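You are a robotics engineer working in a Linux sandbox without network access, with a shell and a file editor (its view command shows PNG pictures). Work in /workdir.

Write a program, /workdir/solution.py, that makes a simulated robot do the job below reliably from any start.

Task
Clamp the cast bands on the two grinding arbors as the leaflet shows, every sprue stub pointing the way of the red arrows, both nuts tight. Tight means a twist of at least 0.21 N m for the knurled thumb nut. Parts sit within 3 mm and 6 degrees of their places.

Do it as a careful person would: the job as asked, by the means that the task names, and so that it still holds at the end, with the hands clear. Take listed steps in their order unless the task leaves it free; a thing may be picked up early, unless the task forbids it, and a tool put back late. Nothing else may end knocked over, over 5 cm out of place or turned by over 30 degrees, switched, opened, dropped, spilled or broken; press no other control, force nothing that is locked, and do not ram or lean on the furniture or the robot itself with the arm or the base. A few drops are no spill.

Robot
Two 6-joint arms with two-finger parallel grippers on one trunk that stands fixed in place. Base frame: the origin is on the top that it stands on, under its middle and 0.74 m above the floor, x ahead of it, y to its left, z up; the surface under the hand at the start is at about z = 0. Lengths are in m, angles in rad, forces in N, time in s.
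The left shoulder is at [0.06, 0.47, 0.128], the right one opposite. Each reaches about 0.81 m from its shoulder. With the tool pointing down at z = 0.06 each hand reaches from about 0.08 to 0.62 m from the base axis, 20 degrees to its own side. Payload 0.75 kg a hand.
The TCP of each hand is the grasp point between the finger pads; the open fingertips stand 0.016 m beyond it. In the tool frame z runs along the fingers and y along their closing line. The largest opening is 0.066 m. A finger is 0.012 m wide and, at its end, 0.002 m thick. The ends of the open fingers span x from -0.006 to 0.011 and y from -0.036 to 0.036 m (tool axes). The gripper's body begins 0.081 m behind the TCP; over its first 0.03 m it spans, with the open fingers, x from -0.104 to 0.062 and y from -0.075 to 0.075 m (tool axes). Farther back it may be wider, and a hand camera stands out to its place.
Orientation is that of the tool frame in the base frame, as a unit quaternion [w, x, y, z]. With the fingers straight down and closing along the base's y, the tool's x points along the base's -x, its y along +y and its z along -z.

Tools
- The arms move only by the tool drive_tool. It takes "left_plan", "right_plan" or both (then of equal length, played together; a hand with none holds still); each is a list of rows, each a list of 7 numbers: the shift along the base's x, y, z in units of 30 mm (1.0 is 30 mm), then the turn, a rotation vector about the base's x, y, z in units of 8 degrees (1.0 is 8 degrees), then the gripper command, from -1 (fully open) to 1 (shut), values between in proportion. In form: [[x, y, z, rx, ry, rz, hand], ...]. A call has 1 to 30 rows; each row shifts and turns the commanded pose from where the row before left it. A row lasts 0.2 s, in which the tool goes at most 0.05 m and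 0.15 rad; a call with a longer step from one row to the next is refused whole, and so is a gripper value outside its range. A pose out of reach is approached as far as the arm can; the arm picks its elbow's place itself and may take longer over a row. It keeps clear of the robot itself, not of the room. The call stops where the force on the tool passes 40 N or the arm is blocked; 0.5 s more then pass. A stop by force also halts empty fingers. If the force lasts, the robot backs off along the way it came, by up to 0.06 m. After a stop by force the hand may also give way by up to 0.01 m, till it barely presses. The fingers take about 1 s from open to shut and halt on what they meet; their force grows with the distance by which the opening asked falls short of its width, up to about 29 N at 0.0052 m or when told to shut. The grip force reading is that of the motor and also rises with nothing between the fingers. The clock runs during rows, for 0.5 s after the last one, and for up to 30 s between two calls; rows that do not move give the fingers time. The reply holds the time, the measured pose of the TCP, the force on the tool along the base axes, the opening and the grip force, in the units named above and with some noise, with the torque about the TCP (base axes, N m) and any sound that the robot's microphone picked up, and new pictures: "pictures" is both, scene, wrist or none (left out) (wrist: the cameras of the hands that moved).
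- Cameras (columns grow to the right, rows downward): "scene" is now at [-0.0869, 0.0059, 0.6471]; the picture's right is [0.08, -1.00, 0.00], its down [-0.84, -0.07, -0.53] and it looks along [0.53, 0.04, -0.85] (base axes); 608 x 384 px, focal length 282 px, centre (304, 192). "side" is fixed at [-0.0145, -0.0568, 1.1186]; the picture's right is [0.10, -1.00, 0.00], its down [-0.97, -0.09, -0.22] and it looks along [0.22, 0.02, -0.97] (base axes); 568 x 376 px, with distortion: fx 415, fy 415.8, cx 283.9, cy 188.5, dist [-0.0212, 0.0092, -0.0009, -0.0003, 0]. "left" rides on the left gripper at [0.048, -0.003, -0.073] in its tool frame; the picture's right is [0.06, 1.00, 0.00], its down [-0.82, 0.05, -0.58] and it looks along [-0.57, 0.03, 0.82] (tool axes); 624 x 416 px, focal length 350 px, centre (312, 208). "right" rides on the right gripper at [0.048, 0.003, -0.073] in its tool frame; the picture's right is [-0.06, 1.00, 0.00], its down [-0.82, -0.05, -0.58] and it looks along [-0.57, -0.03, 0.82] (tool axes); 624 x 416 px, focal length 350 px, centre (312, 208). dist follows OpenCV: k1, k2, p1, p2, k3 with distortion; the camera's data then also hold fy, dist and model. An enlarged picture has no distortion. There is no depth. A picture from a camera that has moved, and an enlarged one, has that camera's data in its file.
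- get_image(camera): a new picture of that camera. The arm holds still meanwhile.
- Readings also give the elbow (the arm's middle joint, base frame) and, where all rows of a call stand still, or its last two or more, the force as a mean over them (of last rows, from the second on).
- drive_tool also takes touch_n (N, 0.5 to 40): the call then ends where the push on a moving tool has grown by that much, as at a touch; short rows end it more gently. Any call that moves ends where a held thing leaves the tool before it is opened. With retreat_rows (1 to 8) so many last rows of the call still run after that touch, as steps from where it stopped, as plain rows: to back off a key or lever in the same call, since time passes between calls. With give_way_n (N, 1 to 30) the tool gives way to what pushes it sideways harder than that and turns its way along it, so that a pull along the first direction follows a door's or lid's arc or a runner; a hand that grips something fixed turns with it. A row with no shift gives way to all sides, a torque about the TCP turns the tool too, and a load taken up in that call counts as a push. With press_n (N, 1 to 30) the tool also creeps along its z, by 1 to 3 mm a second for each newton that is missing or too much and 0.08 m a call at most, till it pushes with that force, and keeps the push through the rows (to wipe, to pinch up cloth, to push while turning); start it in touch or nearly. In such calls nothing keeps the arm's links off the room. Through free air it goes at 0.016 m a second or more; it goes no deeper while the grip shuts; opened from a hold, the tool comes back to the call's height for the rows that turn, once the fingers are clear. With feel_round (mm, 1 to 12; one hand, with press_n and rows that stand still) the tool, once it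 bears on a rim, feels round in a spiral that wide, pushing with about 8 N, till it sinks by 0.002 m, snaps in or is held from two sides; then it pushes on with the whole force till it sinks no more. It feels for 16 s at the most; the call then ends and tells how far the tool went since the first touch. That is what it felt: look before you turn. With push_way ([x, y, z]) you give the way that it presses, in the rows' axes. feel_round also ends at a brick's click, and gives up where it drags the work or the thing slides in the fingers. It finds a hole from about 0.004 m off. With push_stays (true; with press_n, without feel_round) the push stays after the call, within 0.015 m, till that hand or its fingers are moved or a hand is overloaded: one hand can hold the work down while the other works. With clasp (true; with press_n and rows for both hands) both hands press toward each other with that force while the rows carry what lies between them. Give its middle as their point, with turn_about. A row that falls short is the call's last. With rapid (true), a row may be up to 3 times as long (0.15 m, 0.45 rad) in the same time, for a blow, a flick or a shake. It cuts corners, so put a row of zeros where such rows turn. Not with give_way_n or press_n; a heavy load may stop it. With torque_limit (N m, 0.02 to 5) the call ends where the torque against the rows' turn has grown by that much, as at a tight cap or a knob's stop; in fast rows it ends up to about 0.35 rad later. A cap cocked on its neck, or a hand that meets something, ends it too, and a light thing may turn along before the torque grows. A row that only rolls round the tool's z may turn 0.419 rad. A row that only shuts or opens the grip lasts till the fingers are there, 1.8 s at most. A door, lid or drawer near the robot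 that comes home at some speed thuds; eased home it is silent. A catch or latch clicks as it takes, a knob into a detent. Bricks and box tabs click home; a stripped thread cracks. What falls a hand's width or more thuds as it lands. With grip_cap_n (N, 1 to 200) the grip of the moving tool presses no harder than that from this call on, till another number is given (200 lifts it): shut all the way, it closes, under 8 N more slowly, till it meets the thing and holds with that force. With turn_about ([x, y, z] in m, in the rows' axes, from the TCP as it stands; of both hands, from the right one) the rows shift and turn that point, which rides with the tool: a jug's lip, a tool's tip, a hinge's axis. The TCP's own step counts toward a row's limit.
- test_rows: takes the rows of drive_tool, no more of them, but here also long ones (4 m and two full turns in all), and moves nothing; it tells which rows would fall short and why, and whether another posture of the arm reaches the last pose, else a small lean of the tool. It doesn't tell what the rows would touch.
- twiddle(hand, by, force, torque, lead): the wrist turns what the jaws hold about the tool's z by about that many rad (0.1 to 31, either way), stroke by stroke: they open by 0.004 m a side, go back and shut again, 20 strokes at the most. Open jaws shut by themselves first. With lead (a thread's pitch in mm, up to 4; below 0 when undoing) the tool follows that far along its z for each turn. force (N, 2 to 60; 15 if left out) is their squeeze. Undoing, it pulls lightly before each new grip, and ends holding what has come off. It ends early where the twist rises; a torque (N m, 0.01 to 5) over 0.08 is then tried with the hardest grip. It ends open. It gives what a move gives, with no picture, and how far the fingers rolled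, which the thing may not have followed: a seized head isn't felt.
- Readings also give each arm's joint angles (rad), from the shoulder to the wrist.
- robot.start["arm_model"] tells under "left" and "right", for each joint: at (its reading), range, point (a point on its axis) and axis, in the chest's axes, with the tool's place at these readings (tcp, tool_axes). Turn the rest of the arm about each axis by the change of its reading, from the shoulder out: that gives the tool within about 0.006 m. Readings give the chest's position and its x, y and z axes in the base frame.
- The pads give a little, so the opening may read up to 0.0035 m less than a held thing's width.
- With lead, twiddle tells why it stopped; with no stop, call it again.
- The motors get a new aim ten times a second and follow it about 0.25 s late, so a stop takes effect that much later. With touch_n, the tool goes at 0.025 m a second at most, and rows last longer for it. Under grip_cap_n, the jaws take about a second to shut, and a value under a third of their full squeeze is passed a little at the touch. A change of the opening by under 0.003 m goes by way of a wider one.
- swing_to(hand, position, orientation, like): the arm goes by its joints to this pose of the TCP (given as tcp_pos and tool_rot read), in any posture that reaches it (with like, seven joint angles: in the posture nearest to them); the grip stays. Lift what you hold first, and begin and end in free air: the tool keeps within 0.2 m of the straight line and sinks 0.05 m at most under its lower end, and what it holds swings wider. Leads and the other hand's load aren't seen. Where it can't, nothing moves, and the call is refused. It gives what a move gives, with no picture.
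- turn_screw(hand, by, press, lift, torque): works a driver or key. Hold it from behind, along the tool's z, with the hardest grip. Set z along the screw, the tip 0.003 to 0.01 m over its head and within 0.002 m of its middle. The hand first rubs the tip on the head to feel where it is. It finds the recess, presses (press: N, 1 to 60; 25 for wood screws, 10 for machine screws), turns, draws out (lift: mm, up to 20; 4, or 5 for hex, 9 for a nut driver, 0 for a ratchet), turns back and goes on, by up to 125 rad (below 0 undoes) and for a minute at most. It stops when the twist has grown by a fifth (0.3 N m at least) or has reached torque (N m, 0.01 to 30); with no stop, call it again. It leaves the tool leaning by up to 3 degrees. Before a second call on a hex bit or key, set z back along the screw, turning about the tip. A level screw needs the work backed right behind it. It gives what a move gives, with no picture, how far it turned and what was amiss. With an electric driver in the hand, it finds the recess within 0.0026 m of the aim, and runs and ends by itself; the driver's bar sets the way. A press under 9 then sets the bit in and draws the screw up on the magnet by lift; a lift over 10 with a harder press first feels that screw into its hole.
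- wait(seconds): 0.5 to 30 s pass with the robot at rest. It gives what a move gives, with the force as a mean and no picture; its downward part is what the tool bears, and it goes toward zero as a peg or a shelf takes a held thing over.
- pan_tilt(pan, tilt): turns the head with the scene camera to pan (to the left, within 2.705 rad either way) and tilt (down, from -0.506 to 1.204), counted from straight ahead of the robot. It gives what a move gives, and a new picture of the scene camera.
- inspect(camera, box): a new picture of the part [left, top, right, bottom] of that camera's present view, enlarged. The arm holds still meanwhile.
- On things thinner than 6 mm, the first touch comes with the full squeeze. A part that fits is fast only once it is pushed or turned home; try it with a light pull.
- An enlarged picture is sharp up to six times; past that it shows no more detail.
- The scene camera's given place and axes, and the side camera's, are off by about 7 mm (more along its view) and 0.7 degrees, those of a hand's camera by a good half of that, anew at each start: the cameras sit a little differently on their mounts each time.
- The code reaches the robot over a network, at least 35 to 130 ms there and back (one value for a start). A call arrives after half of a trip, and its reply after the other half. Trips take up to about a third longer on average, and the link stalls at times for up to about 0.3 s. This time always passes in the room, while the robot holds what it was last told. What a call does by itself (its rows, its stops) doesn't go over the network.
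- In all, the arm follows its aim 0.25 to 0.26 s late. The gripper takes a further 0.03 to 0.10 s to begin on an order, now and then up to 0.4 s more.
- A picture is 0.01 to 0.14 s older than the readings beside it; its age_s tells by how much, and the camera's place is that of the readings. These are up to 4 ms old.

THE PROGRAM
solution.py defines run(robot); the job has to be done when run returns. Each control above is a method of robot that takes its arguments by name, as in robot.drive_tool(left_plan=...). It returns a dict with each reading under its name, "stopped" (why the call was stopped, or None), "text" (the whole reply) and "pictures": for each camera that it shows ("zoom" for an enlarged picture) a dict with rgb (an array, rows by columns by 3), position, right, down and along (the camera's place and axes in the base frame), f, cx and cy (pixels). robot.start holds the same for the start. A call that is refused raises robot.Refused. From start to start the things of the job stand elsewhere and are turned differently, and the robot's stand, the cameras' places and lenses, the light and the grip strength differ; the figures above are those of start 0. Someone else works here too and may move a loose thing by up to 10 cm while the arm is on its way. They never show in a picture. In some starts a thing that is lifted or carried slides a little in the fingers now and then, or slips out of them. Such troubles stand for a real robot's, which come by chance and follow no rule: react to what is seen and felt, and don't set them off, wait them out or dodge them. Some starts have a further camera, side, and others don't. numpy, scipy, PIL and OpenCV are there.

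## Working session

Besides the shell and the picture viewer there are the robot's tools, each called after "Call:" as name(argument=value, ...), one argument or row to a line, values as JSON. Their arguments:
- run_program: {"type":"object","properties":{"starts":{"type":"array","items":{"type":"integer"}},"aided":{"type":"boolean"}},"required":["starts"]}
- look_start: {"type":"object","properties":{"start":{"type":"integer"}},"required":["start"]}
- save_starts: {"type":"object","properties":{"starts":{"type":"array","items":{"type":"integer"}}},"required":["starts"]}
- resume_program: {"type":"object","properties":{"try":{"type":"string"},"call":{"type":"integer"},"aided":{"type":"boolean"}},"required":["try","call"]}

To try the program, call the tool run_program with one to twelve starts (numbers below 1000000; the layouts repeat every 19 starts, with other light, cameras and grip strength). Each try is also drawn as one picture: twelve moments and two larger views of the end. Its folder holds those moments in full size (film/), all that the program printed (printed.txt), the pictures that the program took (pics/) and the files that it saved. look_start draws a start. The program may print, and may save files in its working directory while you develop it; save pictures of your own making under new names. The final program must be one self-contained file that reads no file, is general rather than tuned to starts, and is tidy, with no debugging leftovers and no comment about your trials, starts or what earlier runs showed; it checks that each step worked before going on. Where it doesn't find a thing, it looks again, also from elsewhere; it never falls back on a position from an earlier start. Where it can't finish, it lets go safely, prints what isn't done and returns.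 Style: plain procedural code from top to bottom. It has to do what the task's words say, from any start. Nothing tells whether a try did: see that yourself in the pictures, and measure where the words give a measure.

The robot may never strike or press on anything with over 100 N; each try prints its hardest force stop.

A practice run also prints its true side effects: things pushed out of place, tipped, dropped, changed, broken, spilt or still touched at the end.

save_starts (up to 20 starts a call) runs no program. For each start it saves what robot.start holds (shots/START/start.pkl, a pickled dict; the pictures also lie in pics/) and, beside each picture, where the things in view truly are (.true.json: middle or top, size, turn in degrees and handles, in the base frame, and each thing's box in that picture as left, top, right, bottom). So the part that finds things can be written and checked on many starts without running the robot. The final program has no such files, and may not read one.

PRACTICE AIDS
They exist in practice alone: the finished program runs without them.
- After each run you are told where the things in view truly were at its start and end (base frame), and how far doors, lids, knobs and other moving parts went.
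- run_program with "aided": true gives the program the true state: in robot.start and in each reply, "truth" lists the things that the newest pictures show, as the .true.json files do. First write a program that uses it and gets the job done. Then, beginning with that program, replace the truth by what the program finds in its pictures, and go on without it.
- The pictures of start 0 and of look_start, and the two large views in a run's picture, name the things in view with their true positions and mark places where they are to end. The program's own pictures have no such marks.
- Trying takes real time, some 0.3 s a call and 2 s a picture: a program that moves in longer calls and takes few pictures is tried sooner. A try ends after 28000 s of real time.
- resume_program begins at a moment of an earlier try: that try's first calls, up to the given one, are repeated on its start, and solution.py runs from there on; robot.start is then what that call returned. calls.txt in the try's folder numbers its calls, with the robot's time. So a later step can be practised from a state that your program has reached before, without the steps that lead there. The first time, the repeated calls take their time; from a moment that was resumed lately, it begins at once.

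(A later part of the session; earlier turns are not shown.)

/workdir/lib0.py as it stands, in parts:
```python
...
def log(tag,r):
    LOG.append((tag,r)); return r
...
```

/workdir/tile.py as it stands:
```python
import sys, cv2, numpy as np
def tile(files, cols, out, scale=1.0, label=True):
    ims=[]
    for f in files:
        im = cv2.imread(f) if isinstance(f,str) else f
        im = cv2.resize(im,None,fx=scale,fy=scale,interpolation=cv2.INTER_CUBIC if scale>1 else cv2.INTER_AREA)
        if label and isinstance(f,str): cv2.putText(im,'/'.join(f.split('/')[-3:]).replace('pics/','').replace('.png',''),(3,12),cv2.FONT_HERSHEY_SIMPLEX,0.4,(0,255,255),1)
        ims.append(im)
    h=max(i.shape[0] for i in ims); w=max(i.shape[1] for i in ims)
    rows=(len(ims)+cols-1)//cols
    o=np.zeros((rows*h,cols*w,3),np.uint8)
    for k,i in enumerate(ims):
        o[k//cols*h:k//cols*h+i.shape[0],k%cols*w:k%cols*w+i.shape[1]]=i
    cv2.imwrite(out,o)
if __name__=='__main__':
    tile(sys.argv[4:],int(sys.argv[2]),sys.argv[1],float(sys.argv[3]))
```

View /workdir/v/a.png

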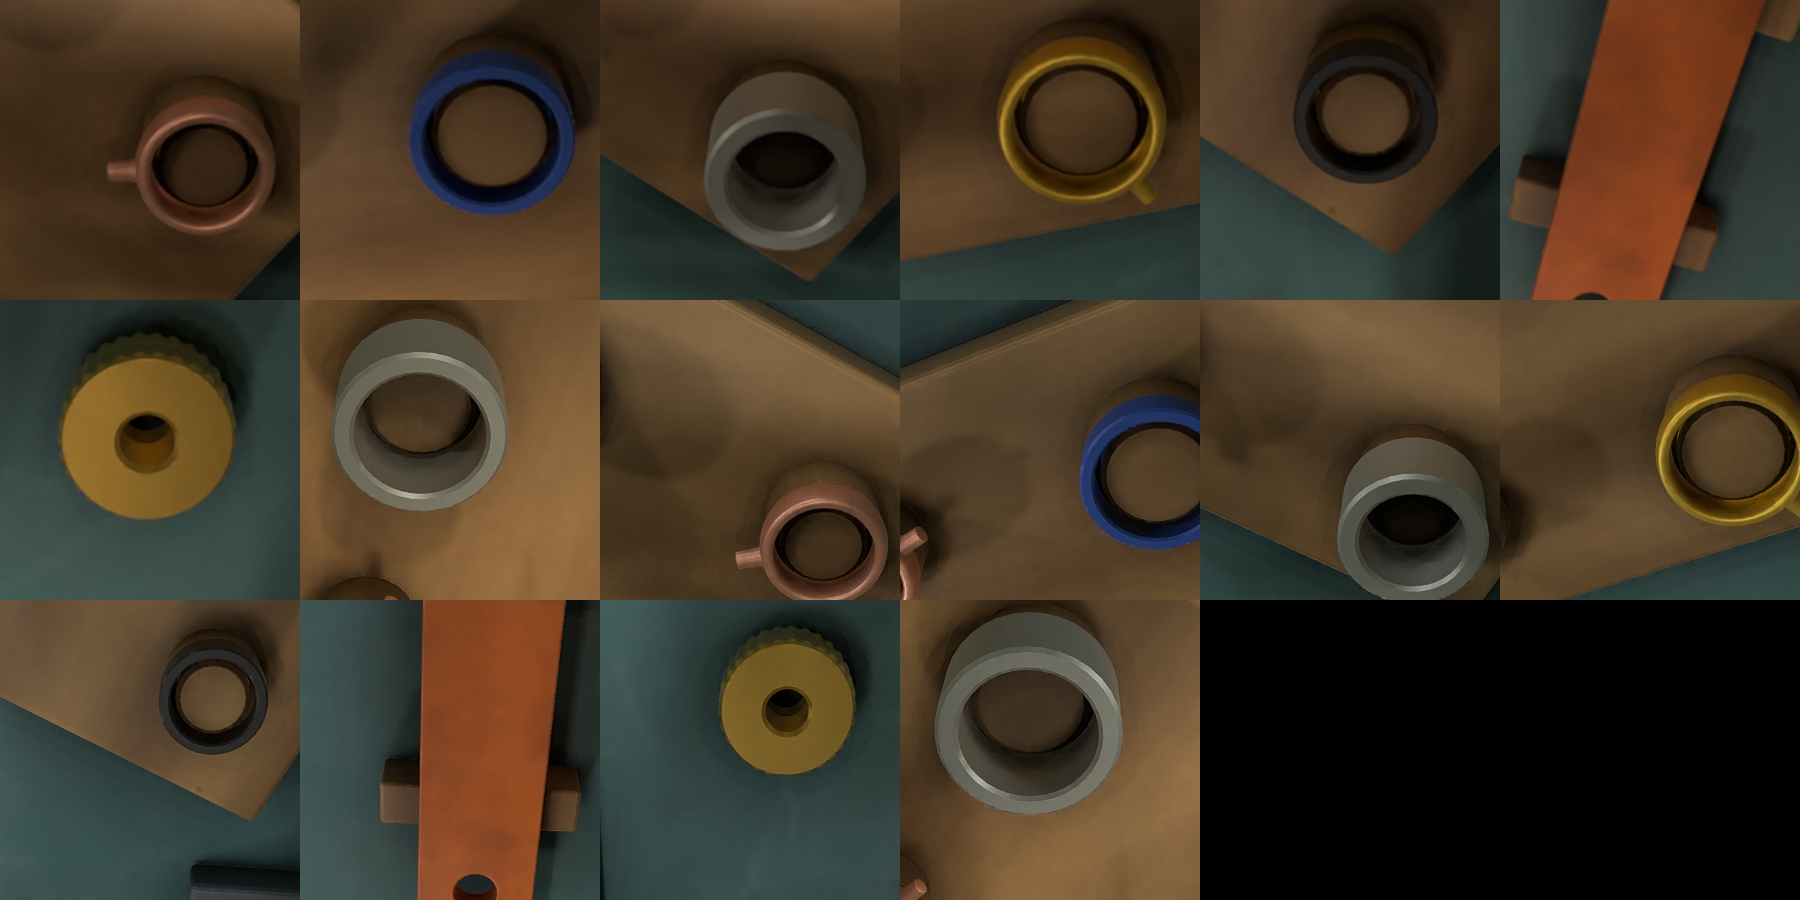

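```bash
mkdir -p /workdir/src && cd /workdir && cat > src/a_head.py <<'EOF'
"""Stacks bands, spacers and collars on the two grinding arbors, bridges them and tightens the nuts.

Lengths are in m and angles in rad. A pose is a 4 x 4 matrix in the base frame. A "spot" is
[x, y, z, yaw] of the point between the fingertips, with the fingers straight down.
"""
import cv2
import numpy as np
from scipy import ndimage
from scipy.spatial.transform import Rotation

MM = 0.001
DEGREE = np.pi / 180
HANDS = ("left", "right")

# The robot. Joint values leave out the unused third joint.
JOINTS = [0, 1, 3, 4, 5, 6]
TIP = 16.3 * MM                                          # fingertips beyond the TCP
OPEN = 66 * MM
STICTION = np.array([5, 12, 9, 2, 6, 8]) * 0.001         # how far each joint trails its aim
DROOP = np.array([0, -17, -11, 0, 0, 0]) * 0.001         # aim less reading, without the stiction
FINGER = np.array([[10.7, 29.8, -13.8], [8.8, -0.07, 16.4], [-1.3, -0.22, 16.1], [-21.1, 5.1, -40.4]]) * MM

# The fixture, in its own frame: origin on the table between the arbors, arrows along -x.
PLATE_TOP = 12 * MM
SEAT = 24.5 * MM
SHANK_TOP = 62.3 * MM
CONE_TOP = 71.5 * MM
STUD_TOP = 96.5 * MM
ARBOR_Y = 42 * MM

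# The parts: outer radius, bore radius, height, and the rounding of their edges.
SHAPES = {
    "rose band": np.array([10.63, 8.43, 6.5, 1.0]) * MM,
    "yellow band": np.array([12.39, 10.19, 6.5, 1.0]) * MM,
    "black spacer": np.array([10.3, 8.43, 6.0, 0.0]) * MM,
    "blue spacer": np.array([12.1, 10.19, 6.0, 0.0]) * MM,
    "small collar": np.array([11.5, 8.43, 14.0, 0.0]) * MM,
    "large collar": np.array([13.3, 10.19, 14.0, 0.0]) * MM,
    "nut": np.array([13.5, 4.0, 16.0, 0.0]) * MM,
    "bar": np.array([13.0, 4.5, 8.0, 0.0]) * MM,
}


# ---------------------------------------------------------------- geometry

def rotation(vector):
    return cv2.Rodrigues(np.asarray(vector, float))[0]


def frame(place, axes=np.eye(3)):
    pose = np.eye(4)
    pose[:3, 3], pose[:3, :3] = place, axes
    return pose


def level(place, yaw=0.0):
    return frame(place, rotation([0, 0, yaw]))


def tool_at(spot):
    return frame(spot[:3] + np.array([0, 0, TIP]), rotation([0, 0, spot[3]]) @ np.diag([-1, 1, -1]))


def nudged(pose, step):
    return frame(pose[:3, 3] + step[:3], rotation(step[3:]) @ pose[:3, :3])


def difference(pose, other):
    return np.r_[pose[:3, 3] - other[:3, 3], Rotation.from_matrix(pose[:3, :3] @ other[:3, :3].T).as_rotvec()]


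def carried(pose, points):
    return np.asarray(points) @ pose[:3, :3].T + pose[:3, 3]


def squared_up(axes):
    u, _, v = np.linalg.svd(np.asarray(axes, float).T)
    return u @ v


def wrapped(angle):
    return (angle + np.pi) % (2 * np.pi) - np.pi


def heading(vector):
    return np.arctan2(vector[1], vector[0])


def apart(a, b):
    return np.linalg.norm(np.asarray(a)[..., :2] - np.asarray(b)[..., :2], axis=-1)


# ---------------------------------------------------------------- arm model

def new_arm(start, hand):
    """The arm's chain, and what is known of its errors: six joint offsets, sag, base shift, camera mount."""
    model, chest = start["arm_model"][hand], np.array(start["chest position"])
    axes = np.array(model["axis"])[JOINTS]
    arm = dict(hand=hand, side=1 if hand == "left" else -1, at=np.array(model["at"])[JOINTS],
               range=np.array(model["range"])[JOINTS], points=np.array(model["point"])[JOINTS] + chest,
               axes=axes / np.linalg.norm(axes, axis=1)[:, None],
               tool=frame(model["tcp"] + chest, squared_up(model["tool_axes"])),
               errors=np.zeros(16), droop=DROOP.copy(), opening=OPEN, gap=OPEN)
    arm["spread"] = np.diag(np.r_[0.02, 0.015, 0.015, [0.035] * 3, 0.02, 0.015, 0.015, 0.002, [0.005] * 3, [0.006] * 3] ** 2)
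    arm["shoulder"] = arm["points"][1]
    arm["mount"] = np.linalg.inv(arm["tool"]) @ view_of(start["pictures"][hand])["pose"]
    arm["joints"] = arm["at"].copy()
    return arm


def chain(arm, joints):
    """The tool's pose as the robot reads it at these joint angles, and its Jacobian."""
    link, axes, points = np.eye(4), [], []
    for axis, point, angle in zip(arm["axes"], arm["points"], joints - arm["at"]):
        axes.append(link[:3, :3] @ axis)
        points.append(carried(link, point))
        turn = rotation(axis * angle)
        link = link @ frame(point - turn @ point, turn)
    tool = link @ arm["tool"]
    return tool, np.hstack([np.cross(axes, tool[:3, 3] - points), axes]).T


def true_tool(arm, joints, errors):
    offsets = errors[:6].copy()
    offsets[1] += errors[6] * (apart(chain(arm, joints)[0][:3, 3], arm["shoulder"]) - 0.45)
    tool = chain(arm, joints + offsets)[0]
    tool[:3, 3] += errors[7:10]
    return tool


def true_camera(arm, joints, errors):
    return true_tool(arm, joints, errors) @ nudged(arm["mount"], errors[10:])


def joints_for(arm, goal, joints, errors):
    for _ in range(20):
        miss = difference(goal, true_tool(arm, joints, errors))
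        if np.abs(miss).max() < 2e-5:
            break
        jacobian = chain(arm, joints)[1]
        step = np.linalg.solve(jacobian.T @ jacobian + 1e-5 * np.eye(6), jacobian.T @ miss)
        joints = joints + step * min(1, 0.5 / np.abs(step).max())
    return joints


EOF
cat > src/b_vision.py <<'EOF'
# ---------------------------------------------------------------- pictures

def view_of(picture):
    axes = squared_up([picture["right"], picture["down"], picture["along"]])
    return dict(pose=frame(picture["position"], axes), f=picture["f"], rgb=picture["rgb"].astype(np.float32),
                centre=np.array([picture["cx"], picture["cy"]]) - 0.5)


def project(view, points):
    local = (np.asarray(points) - view["pose"][:3, 3]) @ view["pose"][:3, :3]
    return local[..., :2] / np.maximum(local[..., 2:], 1e-3) * view["f"] + view["centre"]


def at_height(view, point, z):
    """Where the line of sight through the point is at height z."""
    eye = view["pose"][:3, 3]
    return eye + (point - eye) * (z - eye[2]) / (point[2] - eye[2])


def sample(image, pixels):
    pixels = np.asarray(pixels, np.float32)
    return cv2.remap(image, pixels[..., 0], pixels[..., 1], cv2.INTER_LINEAR, borderMode=cv2.BORDER_REPLICATE)


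def in_sight(view, pixels):
    height, width = view["rgb"].shape[:2]
    inside = (pixels > 2).all(-1) & (pixels < [width - 3, height - 3]).all(-1)
    if "hidden" in view:
        inside &= sample(view["hidden"], pixels.reshape(len(pixels), -1, 2)).reshape(inside.shape) == 0
    return inside


def grid(centre, half, step, z):
    """Points of a level grid, with x along the rows and y along the columns."""
    xs, ys = (middle + step * np.arange(-round(h / step), round(h / step) + 1) for middle, h in zip(centre, half))
    return np.stack(np.broadcast_arrays(xs[:, None], ys[None, :], z), -1)


def hand_view(arm, picture):
    """A hand camera's picture with the camera's corrected pose, the tool's pose and the fingers masked."""
    view = view_of(picture)
    view["joints"] = joints_for(arm, view["pose"] @ np.linalg.inv(arm["mount"]), arm["joints"], np.zeros(16))
    view["tool"] = true_tool(arm, view["joints"], arm["errors"])
    view["pose"] = true_camera(arm, view["joints"], arm["errors"])
    hidden = np.zeros(view["rgb"].shape[:2], np.uint8)
    for corners in finger_corners(arm["gap"]):
        out = np.array([0, np.sign(corners[0, 1]) * 0.1, 0])
        shoulder = corners[1] + 0.6 * (corners[0] - corners[1])
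        root = corners[2] + 1.4 * (corners[3] - corners[2])
        polygon = carried(view["tool"], [shoulder + out, shoulder, corners[1], corners[2], root, root + out])
        cv2.fillPoly(hidden, [np.round(project(view, polygon)).astype(np.int32)], 255)
    view["hidden"] = cv2.dilate(hidden, np.ones((2 * round(view["f"] / 150) + 1,) * 2, np.uint8))
    return view


# ---------------------------------------------------------------- outlines, as rows of point and tangent

def line(start, end, count, margin=1.2 * MM):
    start, end = np.array(start, float), np.array(end, float)
    length = np.linalg.norm(end - start)
    along = (end - start) / length
    return np.hstack([start + np.linspace(margin, length - margin, count)[:, None] * along, np.tile(along, (count, 1))])


def arc(centre, radius, middle=0.0, half=np.pi, count=24):
    angles = middle + half * ((np.arange(count) + 0.5) * 2 / count - 1)
    out = np.c_[np.cos(angles), np.sin(angles), np.zeros(count)]
    return np.hstack([centre + radius * out, np.cross([0, 0, 1], out)])


def finger_corners(gap):
    return [(FINGER + [0, gap / 2, 0]) * [1, side, 1] for side in (-1, 1)]


def finger_outline(gap):
    return np.vstack([line(*ends) for c in finger_corners(gap) for ends in (
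        (0.75 * c[0] + 0.25 * c[1], c[1], 16), (c[1], c[2], 8), (c[2], 0.9 * c[3] + 0.1 * c[2], 20))])


def arrow(y):
    half = np.array([[-16, 3.09], [-30.1, 3.09], [-30.1, 9.3], [-42.4, 0]]) * MM
    return np.vstack([half, half[2::-1] * [1, -1]]) + [0, y]


def label():
    return np.array([[-22.05, -22.13], [-40.3, -22.13], [-40.3, 22.13], [-22.05, 22.13]]) * MM


def plate_outline(eye):
    """The printed arrows and label, the far rims of the plate and the flanks of the bare arbors."""
    edges = []
    for corners in (arrow(ARBOR_Y), arrow(-ARBOR_Y), label()):
        for a, b in zip(corners, np.roll(corners, -1, 0)):
            edges.append(line([*a, PLATE_TOP], [*b, PLATE_TOP], min(18, round(apart(a, b) / (1.8 * MM)))))
    rim = np.array([[-44.06, -84.7], [39.48, -84.7], [39.48, 84.7], [-44.06, 84.7]]) * MM
    for a, b in zip(rim, np.roll(rim, -1, 0)):
        if (eye[:2] - a) @ [b[1] - a[1], a[0] - b[0]] < 0:
            edges.append(line([*a, PLATE_TOP - 1.1 * MM], [*b, PLATE_TOP - 1.1 * MM], 24, 4 * MM))
    for y, radius in ((ARBOR_Y, 8.04 * MM), (-ARBOR_Y, 9.8 * MM)):
        axis = np.array([-0.3 * MM, y])
        for side in (-1, 1):
            angle = heading(eye[:2] - axis) + side * np.arccos(min(0.9, radius / apart(eye, axis)))
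            flank = axis + radius * np.array([np.cos(angle), np.sin(angle)])
            edges.append(line([*flank, SEAT + 3 * MM], [*flank, SHANK_TOP - 3 * MM], 10))
    return np.vstack(edges)


def part_outline(kind, eye):
    """The edges of a part that are seen from the eye, in its own frame (origin in the middle of its underside)."""
    outer, bore, height, rounding = SHAPES[kind]
    near, top, bottom = heading(eye), np.array([0, 0, height - rounding]), np.array([0, 0, rounding])
    if kind == "bar":
        corners = np.array([[-0.06, -outer], [0.06, -outer], [0.06, outer], [-0.06, outer]])
        sides = [line([*a, height], [*b, height], round(apart(a, b) / (3 * MM)), 4 * MM)
                 for a, b in zip(corners, np.roll(corners, -1, 0))]
        return np.vstack(sides + [arc(top + [x, 0, 0], bore) for x in (-ARBOR_Y, ARBOR_Y)])
    if kind == "nut":
        return np.vstack([arc(top, outer, count=64), arc(top, bore, near, 1.2, 12)])
    return np.vstack([arc(top, outer, near + np.pi, 1.6, 40), arc(bottom, outer, near, 1.4, 30), arc(top, bore, near, 1.2, 24)])


# ---------------------------------------------------------------- fitting an outline to a picture

def strongest_edges(image, pixels, normals, reach):
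    """How far along each normal the strongest edge lies, and whether there is one."""
    steps = np.arange(-reach - 1, reach + 1.01, 0.5)
    profiles = sample(image, pixels[:, None] + normals[:, None] * steps[:, None])
    slope = np.linalg.norm(ndimage.gaussian_filter1d(profiles, 1.5, axis=1, order=1, mode="nearest"), axis=2) * 2
    best = slope[:, 2:-2].argmax(1) + 2
    before, peak, after = (slope[np.arange(len(best)), best + k] for k in (-1, 0, 1))
    shift = steps[best] + 0.5 * np.clip(0.5 * (before - after) / np.minimum(before - 2 * peak + after, -1e-6), -1, 1)
    return shift, (peak >= np.maximum(before, after)) & (peak > 2.5)


def track(view, outline, pose, spread, reaches):
    """Moves a pose with the covariance `spread` till its outline lies on the picture's edges.

    Returns the step, its covariance and the share of the visible outline that found its edge.
    """
    step, stiffness = np.zeros(6), np.linalg.inv(spread)
    scale = view["f"] / np.linalg.norm(view["pose"][:3, 3] - pose[:3, 3])
    for reach in np.maximum(np.array(reaches) * MM * scale, 1.5):
        now = nudged(pose, step)
        points = carried(now, outline[:, :3])
        pixels = project(view, points)
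        along = project(view, points + 1e-4 * outline[:, 3:] @ now[:3, :3].T) - pixels
        normals = along[:, ::-1] * [-1, 1] / (np.linalg.norm(along, axis=1)[:, None] + 1e-12)
        shift, found = strongest_edges(view["rgb"], pixels, normals, reach)
        seen = in_sight(view, pixels)
        pull = np.stack([((project(view, points + 1e-5 * e) - pixels) * normals).sum(1) / 1e-5 for e in np.eye(3)], 1)
        jacobian = np.hstack([pull, np.cross(points - now[:3, 3], pull)])
        noise, change = max(0.4, reach / 4), np.zeros(6)
        for slack in (3, 2, 1, 1):
            weights = (seen & found) / (4 * noise ** 2 + (2 * (shift - jacobian @ change) / slack) ** 2)
            firmness = jacobian.T @ (jacobian * weights[:, None]) + stiffness
            change = np.linalg.solve(firmness, jacobian.T @ (weights * shift) - stiffness @ step)
        step = step + change
    fitting = seen & found & (np.abs(shift - jacobian @ change) < max(0.8, 0.2 * MM * scale))
    return step, np.linalg.inv(firmness), fitting.sum() / max(seen.sum(), 0.3 * len(seen))


def variances(shift, lift, tilt, yaw):
    return np.diag(np.array([shift, shift, lift, tilt, tilt, yaw]) ** 2)


def plate_match(view, around, half, step, yaws):
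    """The plate's level pose at which its red arrows and white label match the picture best."""
    points = grid(around, half, step, PLATE_TOP)
    pixels = project(view, points)
    r, g, b = np.moveaxis(sample(view["rgb"], pixels) * in_sight(view, pixels)[..., None], -1, 0)
    red = np.clip((r - 1.3 * np.maximum(g, b)) / (r + 10), 0, 0.3) * (b > 0.7 * g)
    white = np.clip((np.minimum(r, np.minimum(g, b)) - 70) / 150, 0, 0.3)
    size, best = round(0.07 / step), (-np.inf, None)
    for yaw in yaws:
        scores = []
        for image, shapes in ((red, [arrow(ARBOR_Y), arrow(-ARBOR_Y)]), (white, [label()])):
            stencil = np.zeros((2 * size + 1,) * 2, np.float32)
            for corners in shapes:
                cells = corners @ rotation([0, 0, yaw])[:2, :2].T / step + size
                cv2.fillPoly(stencil, [np.round(cells[:, ::-1]).astype(np.int32)], 1)
            halo = cv2.dilate(stencil, np.ones((2 * round(0.008 / step) + 1,) * 2, np.uint8)) - stencil
            scores.append(cv2.filter2D(image, -1, stencil / stencil.sum() - halo / halo.sum(), borderType=cv2.BORDER_CONSTANT))
        score = np.minimum(*scores) + 0.2 * sum(scores)
        cell = np.unravel_index(score.argmax(), score.shape)
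        if score[cell] > best[0]:
            best = score[cell], level([*points[cell][:2], 0], yaw)
    return best[1]


def learn(arm, view, outline, apparent, wobble, reaches, guess=None):
    """Updates the arm's errors from a known thing in a picture.

    apparent(errors) is the pose at which the thing would appear in the view if the arm had these errors.
    """
    errors, spread = arm["errors"], arm["spread"]
    expected = apparent(errors)
    jacobian = np.array([difference(apparent(errors + 1e-5 * e), expected) / 1e-5 for e in np.eye(16)]).T
    prior = jacobian @ spread @ jacobian.T + wobble
    guess = expected if guess is None else guess
    rough = nudged(guess, track(view, outline, guess, prior, reaches)[0])
    loose = variances(0.01, 0.01, 0.1, 0.1)
    step, doubt, support = track(view, outline, rough, loose, reaches[-2:])
    if support < 0.55:
        return False
    gain = spread @ jacobian.T @ np.linalg.inv(prior + doubt)
    arm["errors"] = errors + gain @ difference(nudged(rough, step), expected)
    arm["spread"] = spread - gain @ jacobian @ spread
    return True


def learn_from_plate(arm, picture, plate):
    view = hand_view(arm, picture)
    guess = plate_match(view, plate[:3, 3], (0.11, 0.13), 1.0 * MM, heading(plate[:, 0]) + np.arange(-6, 7, 2) * DEGREE)
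    outline = plate_outline(carried(np.linalg.inv(guess), view["pose"][:3, 3]))
    return learn(arm, view, outline, lambda errors: view["pose"] @ np.linalg.inv(true_camera(arm, view["joints"], errors)) @ plate,
                 variances(0.4 * MM, 0.4 * MM, 0.003, 0.003), (4, 3, 2, 1.5, 1, 1), guess)


def learn_from_fingers(arm, pictures):
    """The fingers stay sharp in the mean of several pictures, while the background blurs."""
    view = dict(view_of(pictures[0]), pose=nudged(arm["mount"], arm["errors"][10:]),
                rgb=np.mean([picture["rgb"] for picture in pictures], 0).astype(np.float32))
    return learn(arm, view, finger_outline(arm["gap"]), lambda errors: view["pose"] @ np.linalg.inv(nudged(arm["mount"], errors[10:])),
                 variances(0.2 * MM, 0.3 * MM, 0.003, 0.003), (7, 6, 4, 3, 2, 1, 0.5, 0.5))


EOF
cat > lib.py <<'EOF'
import pickle,glob
for _f in sorted(glob.glob('/workdir/src/[a-y]_*.py')): exec(compile(open(_f).read(),_f,'exec'))
np.set_printoptions(precision=4, suppress=True, linewidth=200)
from tile import tile
def load(run): return pickle.load(open(f'runs/{run}/log.pkl','rb'))
def pic(r): return list(r['pictures'].values())[0]
def draw(v,P,scale=1,col=(0,255,255),im=None,gain=1.3):
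    if im is None: im=cv2.resize(np.clip(v['rgb'][...,::-1]*gain,0,255).astype(np.uint8),None,fx=scale,fy=scale,interpolation=cv2.INTER_CUBIC)
    for u in (project(v,P)+0.5)*scale-0.5:
        if 0<=u[0]<im.shape[1]-1 and 0<=u[1]<im.shape[0]-1: im[int(round(u[1])),int(round(u[0]))]=col
    return im
def crop(im,u,h):
    im=cv2.copyMakeBorder(im,h,h,h,h,0);x,y=np.clip(np.round(u).astype(int),0,[im.shape[1]-2*h,im.shape[0]-2*h]);return im[y:y+2*h,x:x+2*h].copy()
def kind_of(n):
    for k in SHAPES:
        if all(w in n for w in k.split()): return k
EOF
cat > t9.py <<'EOF'
from lib import *
import time
D={}
for run in ('007_start0','007_start22','007_start24','007_start9'):
    L=load(run);st=L[0][1]
    head=view_of(pic([r for t,r in L if t=='head'][0]));t0=time.time()
    plate=plate_match(head,[0.25,0],(0.25,0.3),2*MM,np.arange(-40,41,5)*DEGREE)
    z=view_of(pic([r for t,r in L if t=='splate'][0]))
    plate=plate_match(z,plate[:3,3],(0.08,0.1),1*MM,heading(plate[:,0])+np.arange(-6,7,2)*DEGREE)
    s,c,sup=track(z,plate_outline(carried(np.linalg.inv(plate),z['pose'][:3,3])),plate,variances(.01,.015,.012,.03),(4,3,2,1.5,1,1))
    seen=nudged(plate,s);plate=level([*seen[:2,3],0],heading(seen[:,0]))
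    print(run,seen[:3,3],np.degrees(difference(seen,np.eye(4))[3:]).round(2),round(sup,2),round(time.time()-t0,1))
    A={}
    for h in HANDS:
        arm=A[h]=new_arm(st,h);P=[r for t,r in L if t=='plate' and r['hand']==h];arm['gap']=P[0][h+'_finger_gap']
        ok=[learn_from_fingers(arm,[pic(r) for r in P])]
        for r in P:
            arm['joints']=np.array(r[h+'_joint angles'])[JOINTS];ok.append(learn_from_plate(arm,pic(r),plate))
        e=arm['errors'];print(' ',h,''.join('ny'[int(o)] for o in ok),np.degrees(e[:6]).round(2),e[6].round(3),(e[7:13]*1000).round(1),np.degrees(e[13:]).round(2))
        E=[]
        for r in P:
            arm['joints']=np.array(r[h+'_joint angles'])[JOINTS];v=hand_view(arm,pic(r))
            s,c,sup=track(v,plate_outline(carried(np.linalg.inv(plate),v['pose'][:3,3])),plate,variances(.01,.01,.05,.05),(2,1.5,1,1));E.append(np.r_[s[:3]*1000,s[3:]*57.3,sup])
        print('     rms',np.sqrt((np.array(E)**2).mean(0)).round(2),'sd',(np.sqrt(np.diag(arm['spread']))*1000).round(1))
    D[run]=(plate,A,seen)
pickle.dump(D,open('cal.pkl','wb'))
EOF
python3 t9.py
```

```text
007_start0 [ 0.2074  0.0533 -0.0184] [-1.07  0.95 -0.45] 0.81 0.2
  left yyyyyyyyyy [ 1.26 -0.18  0.45 -1.09 -1.75 -2.49] -0.004 [-8.3 -9.8  0.3 -1.9 -1.4 -4.5] [-0.22  0.07  0.12]
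     rms [0.29 0.19 0.34 0.14 0.18 0.1  0.92] sd [ 6.2  6.   7.5  1.7  4.3  6.8 15.1  2.6  1.8  1.4  0.2  0.3  0.3  1.6  1.3  3. ]
  right yyyyyyyyyy [ 0.03 -0.39 -0.13  0.51  0.9   1.7 ] -0.004 [ -6.6 -12.9  -0.2  -5.1  -0.4   4.5] [ 0.18 -0.02 -0.19]
     rms [0.22 0.24 0.41 0.25 0.15 0.14 0.88] sd [ 6.2  4.5  3.7  1.7  3.1  6.7 13.2  3.1  1.2  1.6  0.2  0.3  0.3  1.6  1.3  2.9]
007_start22 [0.2225 0.0084 0.0181] [-0.16  0.06  0.36] 0.86 0.2
  left yyyyyyyyyn [ 0.53 -0.12  0.22 -0.93 -1.66  1.57] -0.008 [ 1.  -6.3 -1.  -1.3 -0.   1.9] [-0.1  -0.08  0.03]
     rms [0.25 0.47 0.85 0.41 0.41 0.15 0.88] sd [ 7.   5.7  6.7  1.8  4.1  7.6 14.5  3.2  1.6  1.5  0.2  0.3  0.3  1.6  1.4  3.1]
  right yyyyyyyyyn [-0.13 -0.05  0.01  2.21 -1.59  1.68] 0.008 [  3.7 -10.4   0.3   4.7   2.5  -9.4] [0.11 0.03 0.23]
     rms [0.1  0.29 0.83 0.43 0.23 0.12 0.88] sd [ 7.6  5.6  6.5  1.8  3.9  8.3 14.5  3.5  1.6  1.6  0.2  0.3  0.3  1.6  1.3  3.2]
007_start24 [ 0.2605 -0.0442  0.0027] [-0.9   0.63 -1.09] 0.89 0.2
  left yyyyyyyyyy [ 1.59 -0.57  0.75  0.05 -2.35  1.64] 0.015 [-1.1 -4.1  0.5 -2.1 -0.4  3.6] [-0.3  -0.35 -0.12]
     rms [0.39 1.1  0.84 0.18 0.2  0.28 0.92] sd [ 6.2  4.6  3.9  1.7  3.1  6.7 13.1  3.2  1.3  1.6  0.2  0.3  0.3  1.6  1.3  3. ]
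  right yyyyyyyyyy [-0.55 -0.52  0.62  1.87  1.88 -0.17] 0.002 [-0.4 -9.6 -0.3  6.2  1.5 -5.6] [-0.06 -0.13 -0.1 ]
     rms [0.31 0.54 0.62 0.33 0.21 0.3  0.9 ] sd [ 6.5  5.7  7.2  1.6  4.2  7.4 14.9  2.7  1.8  1.5  0.2  0.3  0.3  1.5  1.3  3.4]
007_start9 [ 0.1692  0.0265 -0.008 ] [0.16 1.26 0.34] 0.86 0.2
  left yyyyyyyyyy [-0.81 -0.35 -0.22  2.22 -2.22 -1.73] -0.007 [-9.5 11.9 -1.8  3.2  0.6 -1.2] [-0.34  0.41 -0.1 ]
     rms [0.16 0.33 0.47 0.28 0.25 0.11 0.91] sd [ 5.9  5.7  7.2  1.7  4.3  6.8 14.2  2.5  1.6  1.5  0.2  0.3  0.3  1.5  1.3  3.3]
  right yyyyyyyyyn [ 0.18 -0.13 -0.07 -0.73 -1.19  0.29] -0.006 [-2.8 11.7 -0.8  0.4  4.1 -1.1] [ 0.49 -0.34  0.25]
     rms [0.19 0.46 0.41 0.26 0.25 0.14 0.91] sd [ 7.1  5.5  6.2  1.8  4.   7.7 14.3  3.4  1.3  1.6  0.2  0.3  0.3  1.7  1.4  3.1]
```

```bash
cd /workdir && rm -f v/*.png; cat > src/c_find.py <<'EOF'
# ---------------------------------------------------------------- finding the parts

def colours(rgb, blur):
    """Redness, yellowness and lightness on a log scale, so that shadows change only the last."""
    r, g, b = np.moveaxis(np.log(cv2.GaussianBlur(rgb, (0, 0), blur) + 6), -1, 0)
    return r - g, g - b, (r + g + b) / 3


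def likeness(kind, red, yellow, light):
    grey = -np.hypot(red + 0.03, yellow)
    if kind == "rose band":
        return red - 0.6 * yellow
    if kind == "blue spacer":
        return -yellow
    if kind == "black spacer":
        return grey - 0.3 * (light - 3.3)
    if kind.endswith("collar"):
        return grey + 0.2 * (light - 4.3)
    return red if kind == "bar" else yellow


def shifted(image, offset):
    matrix = np.array([[1, 0, -offset[1]], [0, 1, -offset[0]]], np.float32)
    return cv2.warpAffine(image, matrix, image.shape[::-1], borderMode=cv2.BORDER_REPLICATE)


def ring_score(kind, image, step, slant):
    """How well the part's top stands out all round, at each cell of a level picture of its likeness."""
    outer, bore, height, _ = SHAPES[kind]
    contrasts = []
    for angle in np.arange(16) * np.pi / 8:
        out = np.array([np.cos(angle), np.sin(angle)])
        flank = slant * height * (out @ slant > 0)
        contrasts.append(shifted(image, out * (outer - 1.2 * MM) / step) - shifted(image, (out * (outer + 1.8 * MM) + flank) / step))
    return np.sort(contrasts, 0)[1:10].mean(0)


def spot_ring(view, kind, place, half):
    eye, step = view["pose"][:3, 3], 0.5 * MM
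    top = place + [0, 0, SHAPES[kind][2] - SHAPES[kind][3]]
    points = grid(top, (half + 0.02,) * 2, step, top[2])
    image = sample(likeness(kind, *colours(view["rgb"], view["f"] / 500)), project(view, points))
    score = ring_score(kind, image, step, (eye - top)[:2] / (eye - top)[2])
    score[apart(points, top) > half] = -1
    cell = np.unravel_index(score.argmax(), score.shape)
    return np.r_[points[cell][:2], place[2]], score[cell]


EOF
cat > t10.py <<'EOF'
from lib import *
D=pickle.load(open('cal.pkl','rb'));V=[]
for run,(plate,A,seen) in D.items():
    L=load(run)
    for i,(t,r) in enumerate(L):
        if t!='partz': continue
        r0=L[i-1][1];th=r0['thing'];h=r0['hand'];arm=A[h];k=kind_of(th['name']);arm['joints']=np.array(r0[h+'_joint angles'])[JOINTS]
        if k=='bar': continue
        v=hand_view(arm,pic(r));z=0 if k=='nut' else .021
        p,s=spot_ring(v,k,np.r_[th['centre'][:2],z],0.025)
        V.append(dict(v=v,k=k,p=p,s=s,run=run,h=h,th=th))
pickle.dump(V,open('parts.pkl','wb'))
ims=[]
for k in SHAPES:
    W=[w for w in V if w['k']==k]
    if not W: continue
    E=[]
    for w in W:
        v=w['v'];T=level(w['p']);o=part_outline(k,v['pose'][:3,3]-w['p'])
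        s,c,sup=track(v,o,T,variances(.003,.003,.002,.001),(1,.7,.5,.4));E.append(np.r_[w['s'],s[:3]*1000,np.sqrt(c[2,2])*1000,sup,v['pose'][2,3]*1000])
        T=nudged(T,s)
        if w in W[:3] if 0 else any(w is x for x in W[:2]+W[-1:]): ims.append(crop(draw(v,carried(T,o[:,:3]),1.3,gain=1.6),project(v,T[:3,3]+[0,0,.004])*1.3,135))
    E=np.array(E);print(k,'score',E[:,0].round(2),'\n   dz',E[:,3].round(1),'\n   sup',E[:,5].round(2),E[:,4].mean().round(2),E[:,6].round())
tile(ims,7,'v/a.png')
EOF
python3 t10.py
```

```text
rose band score [0.21 0.16 0.22 0.21 0.16 0.22 0.19 0.17 0.22 0.21 0.17 0.21] 
   dz [-2.9 -5.1 -1.2 -5.2 -4.6 -0.9 -1.4 -3.8 -3.1  1.2 -4.1 -0.5] 
   sup [0.39 0.49 0.91 0.52 0.48 0.48 0.91 0.44 0.45 0.48 0.57 0.49] 0.45 [176. 176. 142. 145. 143. 155. 119. 119. 157. 150. 148. 146.]
yellow band score [0.67 0.67 0.71 0.69 0.67 0.69 0.7  0.66 0.71 0.67 0.6  0.66] 
   dz [-4.6 -0.1 -2.1 -3.3 -0.8 -4.  -3.2  1.5 -3.1 -0.8  1.6 -1.5] 
   sup [0.65 0.49 0.51 0.54 0.45 0.59 0.51 0.65 0.47 0.39 0.41 0.64] 0.4 [176. 142. 143. 142. 160. 156. 162. 199. 155. 149. 147. 148.]
black spacer score [0.44 0.58 0.47 0.58 0.45 0.55 0.46 0.59] 
   dz [ 0.1  1.6  0.2  2.   1.4 -0.4  0.9  0.8] 
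   sup [0.51 0.87 0.88 0.94 0.93 0.93 0.91 0.9 ] 0.34 [176. 143. 142. 154. 163. 155. 191. 147.]
blue spacer score [0.94 0.98 0.94 0.98 0.97 0.93 0.99 0.98] 
   dz [ 0.   2.1 -0.1  1.8  0.9  0.7 -0.7  0.6] 
   sup [0.93 0.95 0.96 0.94 0.97 0.94 0.95 0.91] 0.27 [177. 142. 143. 158. 119. 200. 149. 148.]
small collar score [0.4  0.43 0.4  0.41] 
   dz [-1.7 -1.  -0.6 -1.8] 
   sup [0.84 0.93 0.93 0.89] 0.3 [175. 144. 163. 149.]
large collar score [0.48 0.48 0.47 0.49] 
   dz [ 0.2 -0.2 -2.7 -1.2] 
   sup [0.8  0.72 0.8  0.85] 0.24 [141. 155. 155. 146.]
nut score [0.77 0.77 0.76 0.76 0.78 0.77 0.78 0.79] 
   dz [-4.7  0.1 -0.1 -2.   2.2 -3.4 -4.3  1.7] 
   sup [0.83 0.63 0.66 0.87 0.62 0.83 0.84 0.64] 0.34 [218. 142. 143. 154. 119. 200. 190. 189.]
```

View /workdir/v/a.png

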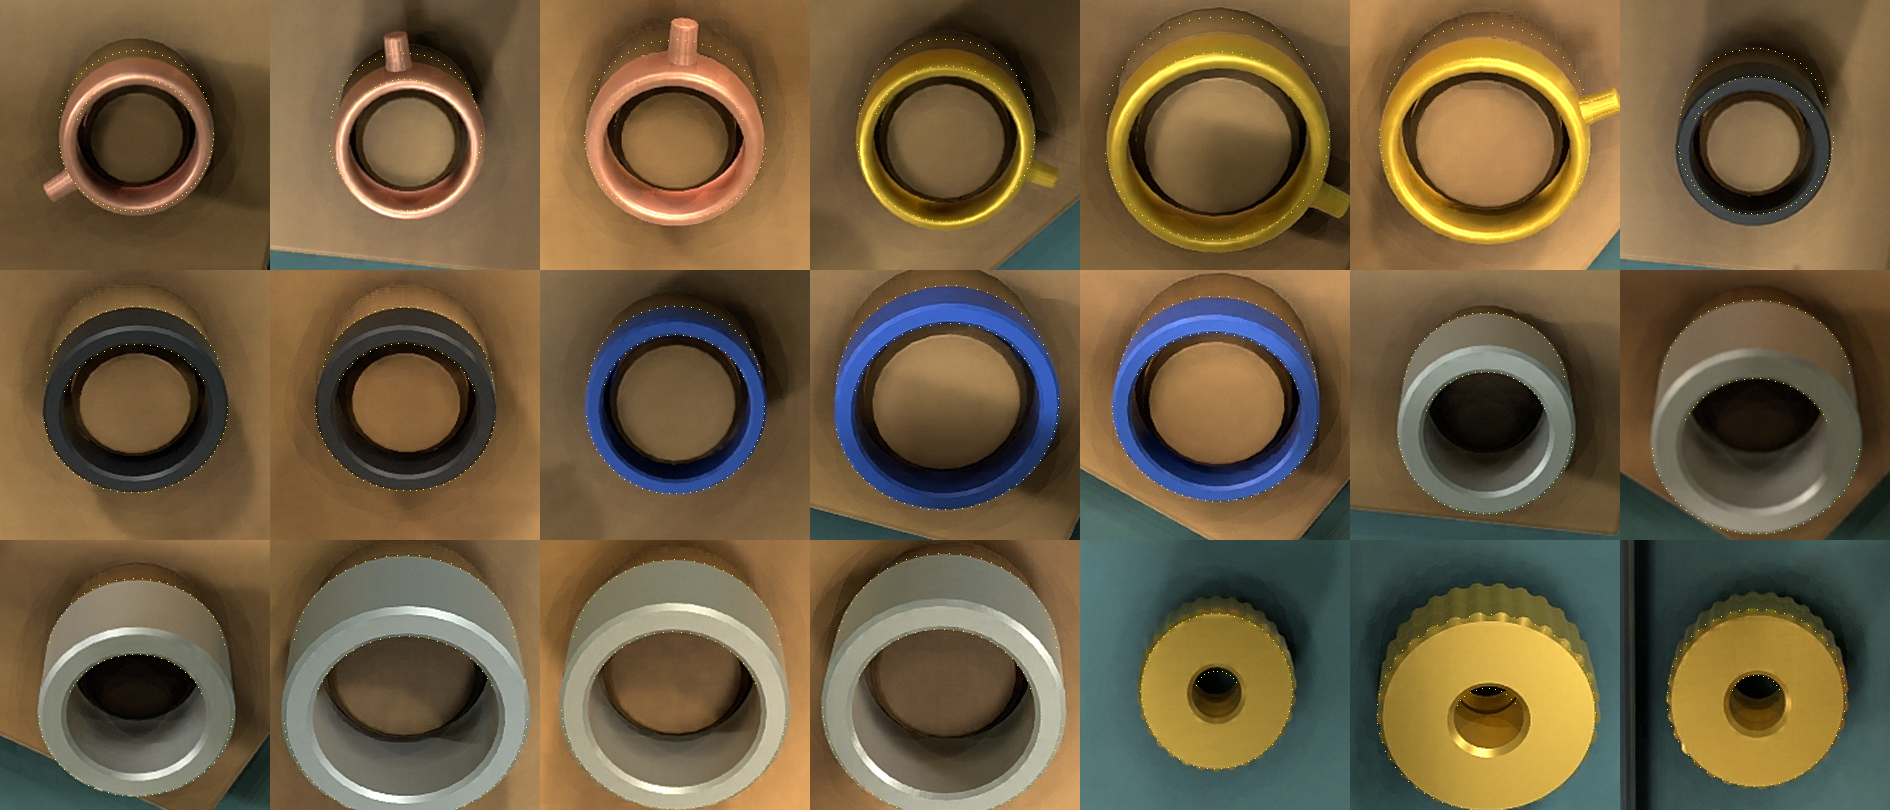

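```bash
cd /workdir && rm -f v/*.png; python3 - <<'EOF'
import re
s=open('src/b_vision.py').read()
a=s.index('def part_outline');b=s.index('# ---------------------------------------------------------------- fitting')
s=s[:a]+'''def part_outline(kind, eye):
    """The edges of a part that are seen from the eye, in its own frame (origin in the middle of its underside)."""
    outer, bore, height, bulge, rise = SHAPES[kind]
    top = np.array([0, 0, height])
    if kind == "bar":
        corners = np.array([[-0.06, -outer], [0.06, -outer], [0.06, outer], [-0.06, outer]])
        sides = [line([*a, height], [*b, height], round(apart(a, b) / (3 * MM)), 4 * MM)
                 for a, b in zip(corners, np.roll(corners, -1, 0))]
        return np.vstack(sides + [arc(top + [x, 0, 0], bore) for x in (-ARBOR_Y, ARBOR_Y)])
    if kind == "nut":
        return np.vstack([arc(top, outer, count=64), arc(top, bore)])
    rim = arc(top / 2, outer, count=72)
    out = rim[:, :3] * [1, 1, 0] / outer
    slope = -((eye - rim[:, :3]) * out).sum(1) / (eye[2] - height / 2)
    size = np.hypot(bulge, rise * slope)
    rim[:, :3] += out * (bulge ** 2 / size - bulge)[:, None]
    rim[:, 2] += np.sign(slope) * (height / 2 - rise) + rise ** 2 * slope / size
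    return np.vstack([rim, arc(top - [0, 0, 0.5 * MM], bore, heading(eye), 1.1, 20)])


'''+s[b:]
open('src/b_vision.py','w').write(s)
s=open('src/a_head.py').read()
a=s.index('# The parts: outer');b=s.index('# ---------------------------------------------------------------- geometry')
s=s[:a]+'''# The parts: outer radius, bore radius, height, and the width and height of their rounded edge.
SHAPES = {
    "rose band": np.array([10.63, 8.43, 6.5, 0.8, 2.5]) * MM,
    "yellow band": np.array([12.39, 10.19, 6.5, 0.8, 2.5]) * MM,
    "black spacer": np.array([10.3, 8.43, 6.0, 0.3, 0.3]) * MM,
    "blue spacer": np.array([12.1, 10.19, 6.0, 0.3, 0.3]) * MM,
    "small collar": np.array([11.5, 8.43, 14.0, 0.3, 0.3]) * MM,
    "large collar": np.array([13.3, 10.19, 14.0, 0.3, 0.3]) * MM,
    "nut": np.array([13.3, 5.0, 16.0, 0.3, 0.3]) * MM,
    "bar": np.array([13.0, 4.5, 8.0, 0.3, 0.3]) * MM,
}


'''+s[b:]
open('src/a_head.py','w').write(s)
s=open('src/c_find.py').read()
a=s.index('def ring_score')
s=s[:a]+'''def ring_score(kind, image, step, slant):
    """How well the part stands out all round, at each cell of a level picture of its likeness taken at its top."""
    outer, _, height, _, rise = SHAPES[kind]
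    contrasts = []
    for angle in np.arange(16) * np.pi / 8:
        out = np.array([np.cos(angle), np.sin(angle)])
        rim = out * outer + slant * (min(height, 0.011 if kind == "nut" else 1) - rise / 2 if out @ slant > 0 else rise / 2)
        contrasts.append(shifted(image, (rim - out * MM) / step) - shifted(image, (rim + out * 1.2 * MM) / step))
    return np.sort(contrasts, 0)[1:12].mean(0)


def spot_ring(view, kind, place, half):
    eye, step = view["pose"][:3, 3], 0.4 * MM
    top = place + [0, 0, SHAPES[kind][2]]
    points = grid(top, (half + 0.025,) * 2, step, top[2])
    image = sample(likeness(kind, *colours(view["rgb"], view["f"] / 600)), project(view, points))
    score = ring_score(kind, image, step, (eye - top)[:2] / (eye - top)[2])
    score[apart(points, top) > half] = -1
    cell = np.unravel_index(score.argmax(), score.shape)
    return np.r_[points[cell][:2], place[2]], score[cell]


def fit_part(view, kind, pose, spread):
    """Fits the part's outline, first to the edges of its colour and then to the sharper ones of the picture."""
    outline = part_outline(kind, carried(np.linalg.inv(pose), view["pose"][:3, 3]))
    tinted = dict(view, rgb=150 * likeness(kind, *colours(view["rgb"], view["f"] / 900))[..., None] * np.ones(3, np.float32))
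    step = track(tinted, outline, pose, spread, (1.2, 0.8, 0.5))[0]
    step, _, support = track(view, outline, pose, spread, (0.3, 0.25), step)
    return nudged(pose, step), support


'''
open('src/c_find.py','w').write(s)
s=open('src/b_vision.py').read()
s=s.replace('def track(view, outline, pose, spread, reaches):','def track(view, outline, pose, spread, reaches, step=np.zeros(6)):').replace('    step, stiffness = np.zeros(6), np.linalg.inv(spread)\n','    stiffness = np.linalg.inv(spread)\n')
open('src/b_vision.py','w').write(s)
EOF
cat > t11.py <<'EOF'
from lib import *
from scipy.optimize import least_squares
V=pickle.load(open('parts.pkl','rb'));ims=[]
for k in SHAPES:
    W=[w for w in V if w['k']==k]
    if not W: continue
    for w in W: w['p'],w['s']=spot_ring(w['v'],k,np.r_[w['th']['centre'][:2],w['p'][2]],0.025)
    for it in range(3):
        M=[]
        for w in W:
            v=w['v'];w['T'],w['sup']=fit_part(v,k,level(w['p']),variances(.003,.003,.002,.001));T=w['T']
            eye=carried(np.linalg.inv(T),v['pose'][:3,3]);o=part_outline(k,eye);P=carried(T,o[:,:3]);uv=project(v,P);al=project(v,P+1e-4*o[:,3:])-uv;n=al[:,::-1]*[-1,1]/np.linalg.norm(al,axis=1)[:,None]
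            sh,ok=strongest_edges(v['rgb'],uv,n,2.5);M.append((eye,uv+n*sh[:,None],n,ok&in_sight(v,uv)))
        g0=SHAPES[k].copy()
        def f(x):
            SHAPES[k]=x[:5]*MM;R=[(x[:5]-g0/MM)/1.0]
            for j,(w,(eye,q,n,ok)) in enumerate(zip(W,M)):
                d=x[5+3*j:8+3*j];P=part_outline(k,eye)[:,:3]+w['T'][:3,3]+d*MM
                R+=[((project(w['v'],P)-q)*n).sum(1)[ok]/0.7,[(w['T'][2,3]/MM+d[2]-w['p'][2]/MM)/0.7]]
            return np.concatenate(R)
        if it<2: x=least_squares(f,np.r_[g0/MM,np.zeros(3*len(W))],loss='cauchy',max_nfev=15).x;f(x)
    print(k,(SHAPES[k]/MM).round(2),'score',np.array([w['s'] for w in W]).round(2),'\n   dz',np.array([(w['T'][2,3]-w['p'][2])/MM for w in W]).round(1),'\n   sup',np.array([w['sup'] for w in W]).round(2))
    for w in W[:2]+W[-1:]:
        v=w['v'];T=w['T'];o=part_outline(k,carried(np.linalg.inv(T),v['pose'][:3,3]));ims.append(crop(draw(v,carried(T,o[:,:3]),1.3,gain=1.6),project(v,T[:3,3]+[0,0,.004])*1.3,135))
tile(ims[:7]+ims[-3:],5,'v/a.png')
EOF
python3 t11.py
```

```text
rose band [10.58  8.28  6.67  1.02  4.29] score [0.17 0.14 0.19 0.18 0.15 0.2  0.17 0.15 0.17 0.17 0.13 0.19] 
   dz [ 0.1 -0.5  2.1 -0.1 -0.3  1.7  1.   0.8  0.2 -0.8 -0.5  0.8] 
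   sup [0.99 0.87 0.93 0.97 0.91 0.96 0.99 0.87 0.9  0.97 0.97 0.99]
yellow band [12.43 10.11  6.82  1.03  4.76] score [0.53 0.5  0.54 0.54 0.53 0.57 0.56 0.52 0.39 0.45 0.42 0.59] 
   dz [-1.4  1.5  0.5 -0.8  1.3  1.   0.3  0.6 -1.7 -1.1  0.1 -0.1] 
   sup [0.95 1.   0.95 0.97 0.9  0.74 0.93 0.99 0.97 0.97 0.97 0.99]
black spacer [10.51  8.3   5.45  0.93  0.15] score [0.42 0.48 0.4  0.55 0.42 0.43 0.36 0.53] 
   dz [-0.7  1.1 -0.2  1.5  0.7 -0.8 -0.2  0.3] 
   sup [0.86 0.96 0.95 0.97 0.96 0.92 0.88 0.98]
blue spacer [12.25 10.17  6.37  0.92  0.7 ] score [0.9  0.93 0.91 0.98 0.93 0.91 0.89 0.95] 
   dz [-0.1  1.8 -0.3  1.4  0.9 -0.1 -1.   0.3] 
   sup [0.9  0.92 0.98 1.   0.97 0.93 0.93 1.  ]
small collar [11.71  8.18 13.39  0.92  0.5 ] score [0.17 0.21 0.24 0.22] 
   dz [-0.2 -0.1  0.8 -1.5] 
   sup [0.22 0.99 0.92 0.37]
large collar [13.62 10.06 13.72  0.48  1.46] score [0.17 0.2  0.15 0.37] 
   dz [ 0.9  0.4 -2.2 -0.9] 
   sup [0.9  0.87 0.95 0.96]
nut [13.21  5.17 15.99  0.3   0.3 ] score [0.62 0.37 0.55 0.57 0.47 0.56 0.48 0.52] 
   dz [ 2.3 -0.4 -1.2  1.   0.2  0.7 -0.1  3.4] 
   sup [0.59 1.   0.99 1.   0.9  0.75 0.67 0.49]
```

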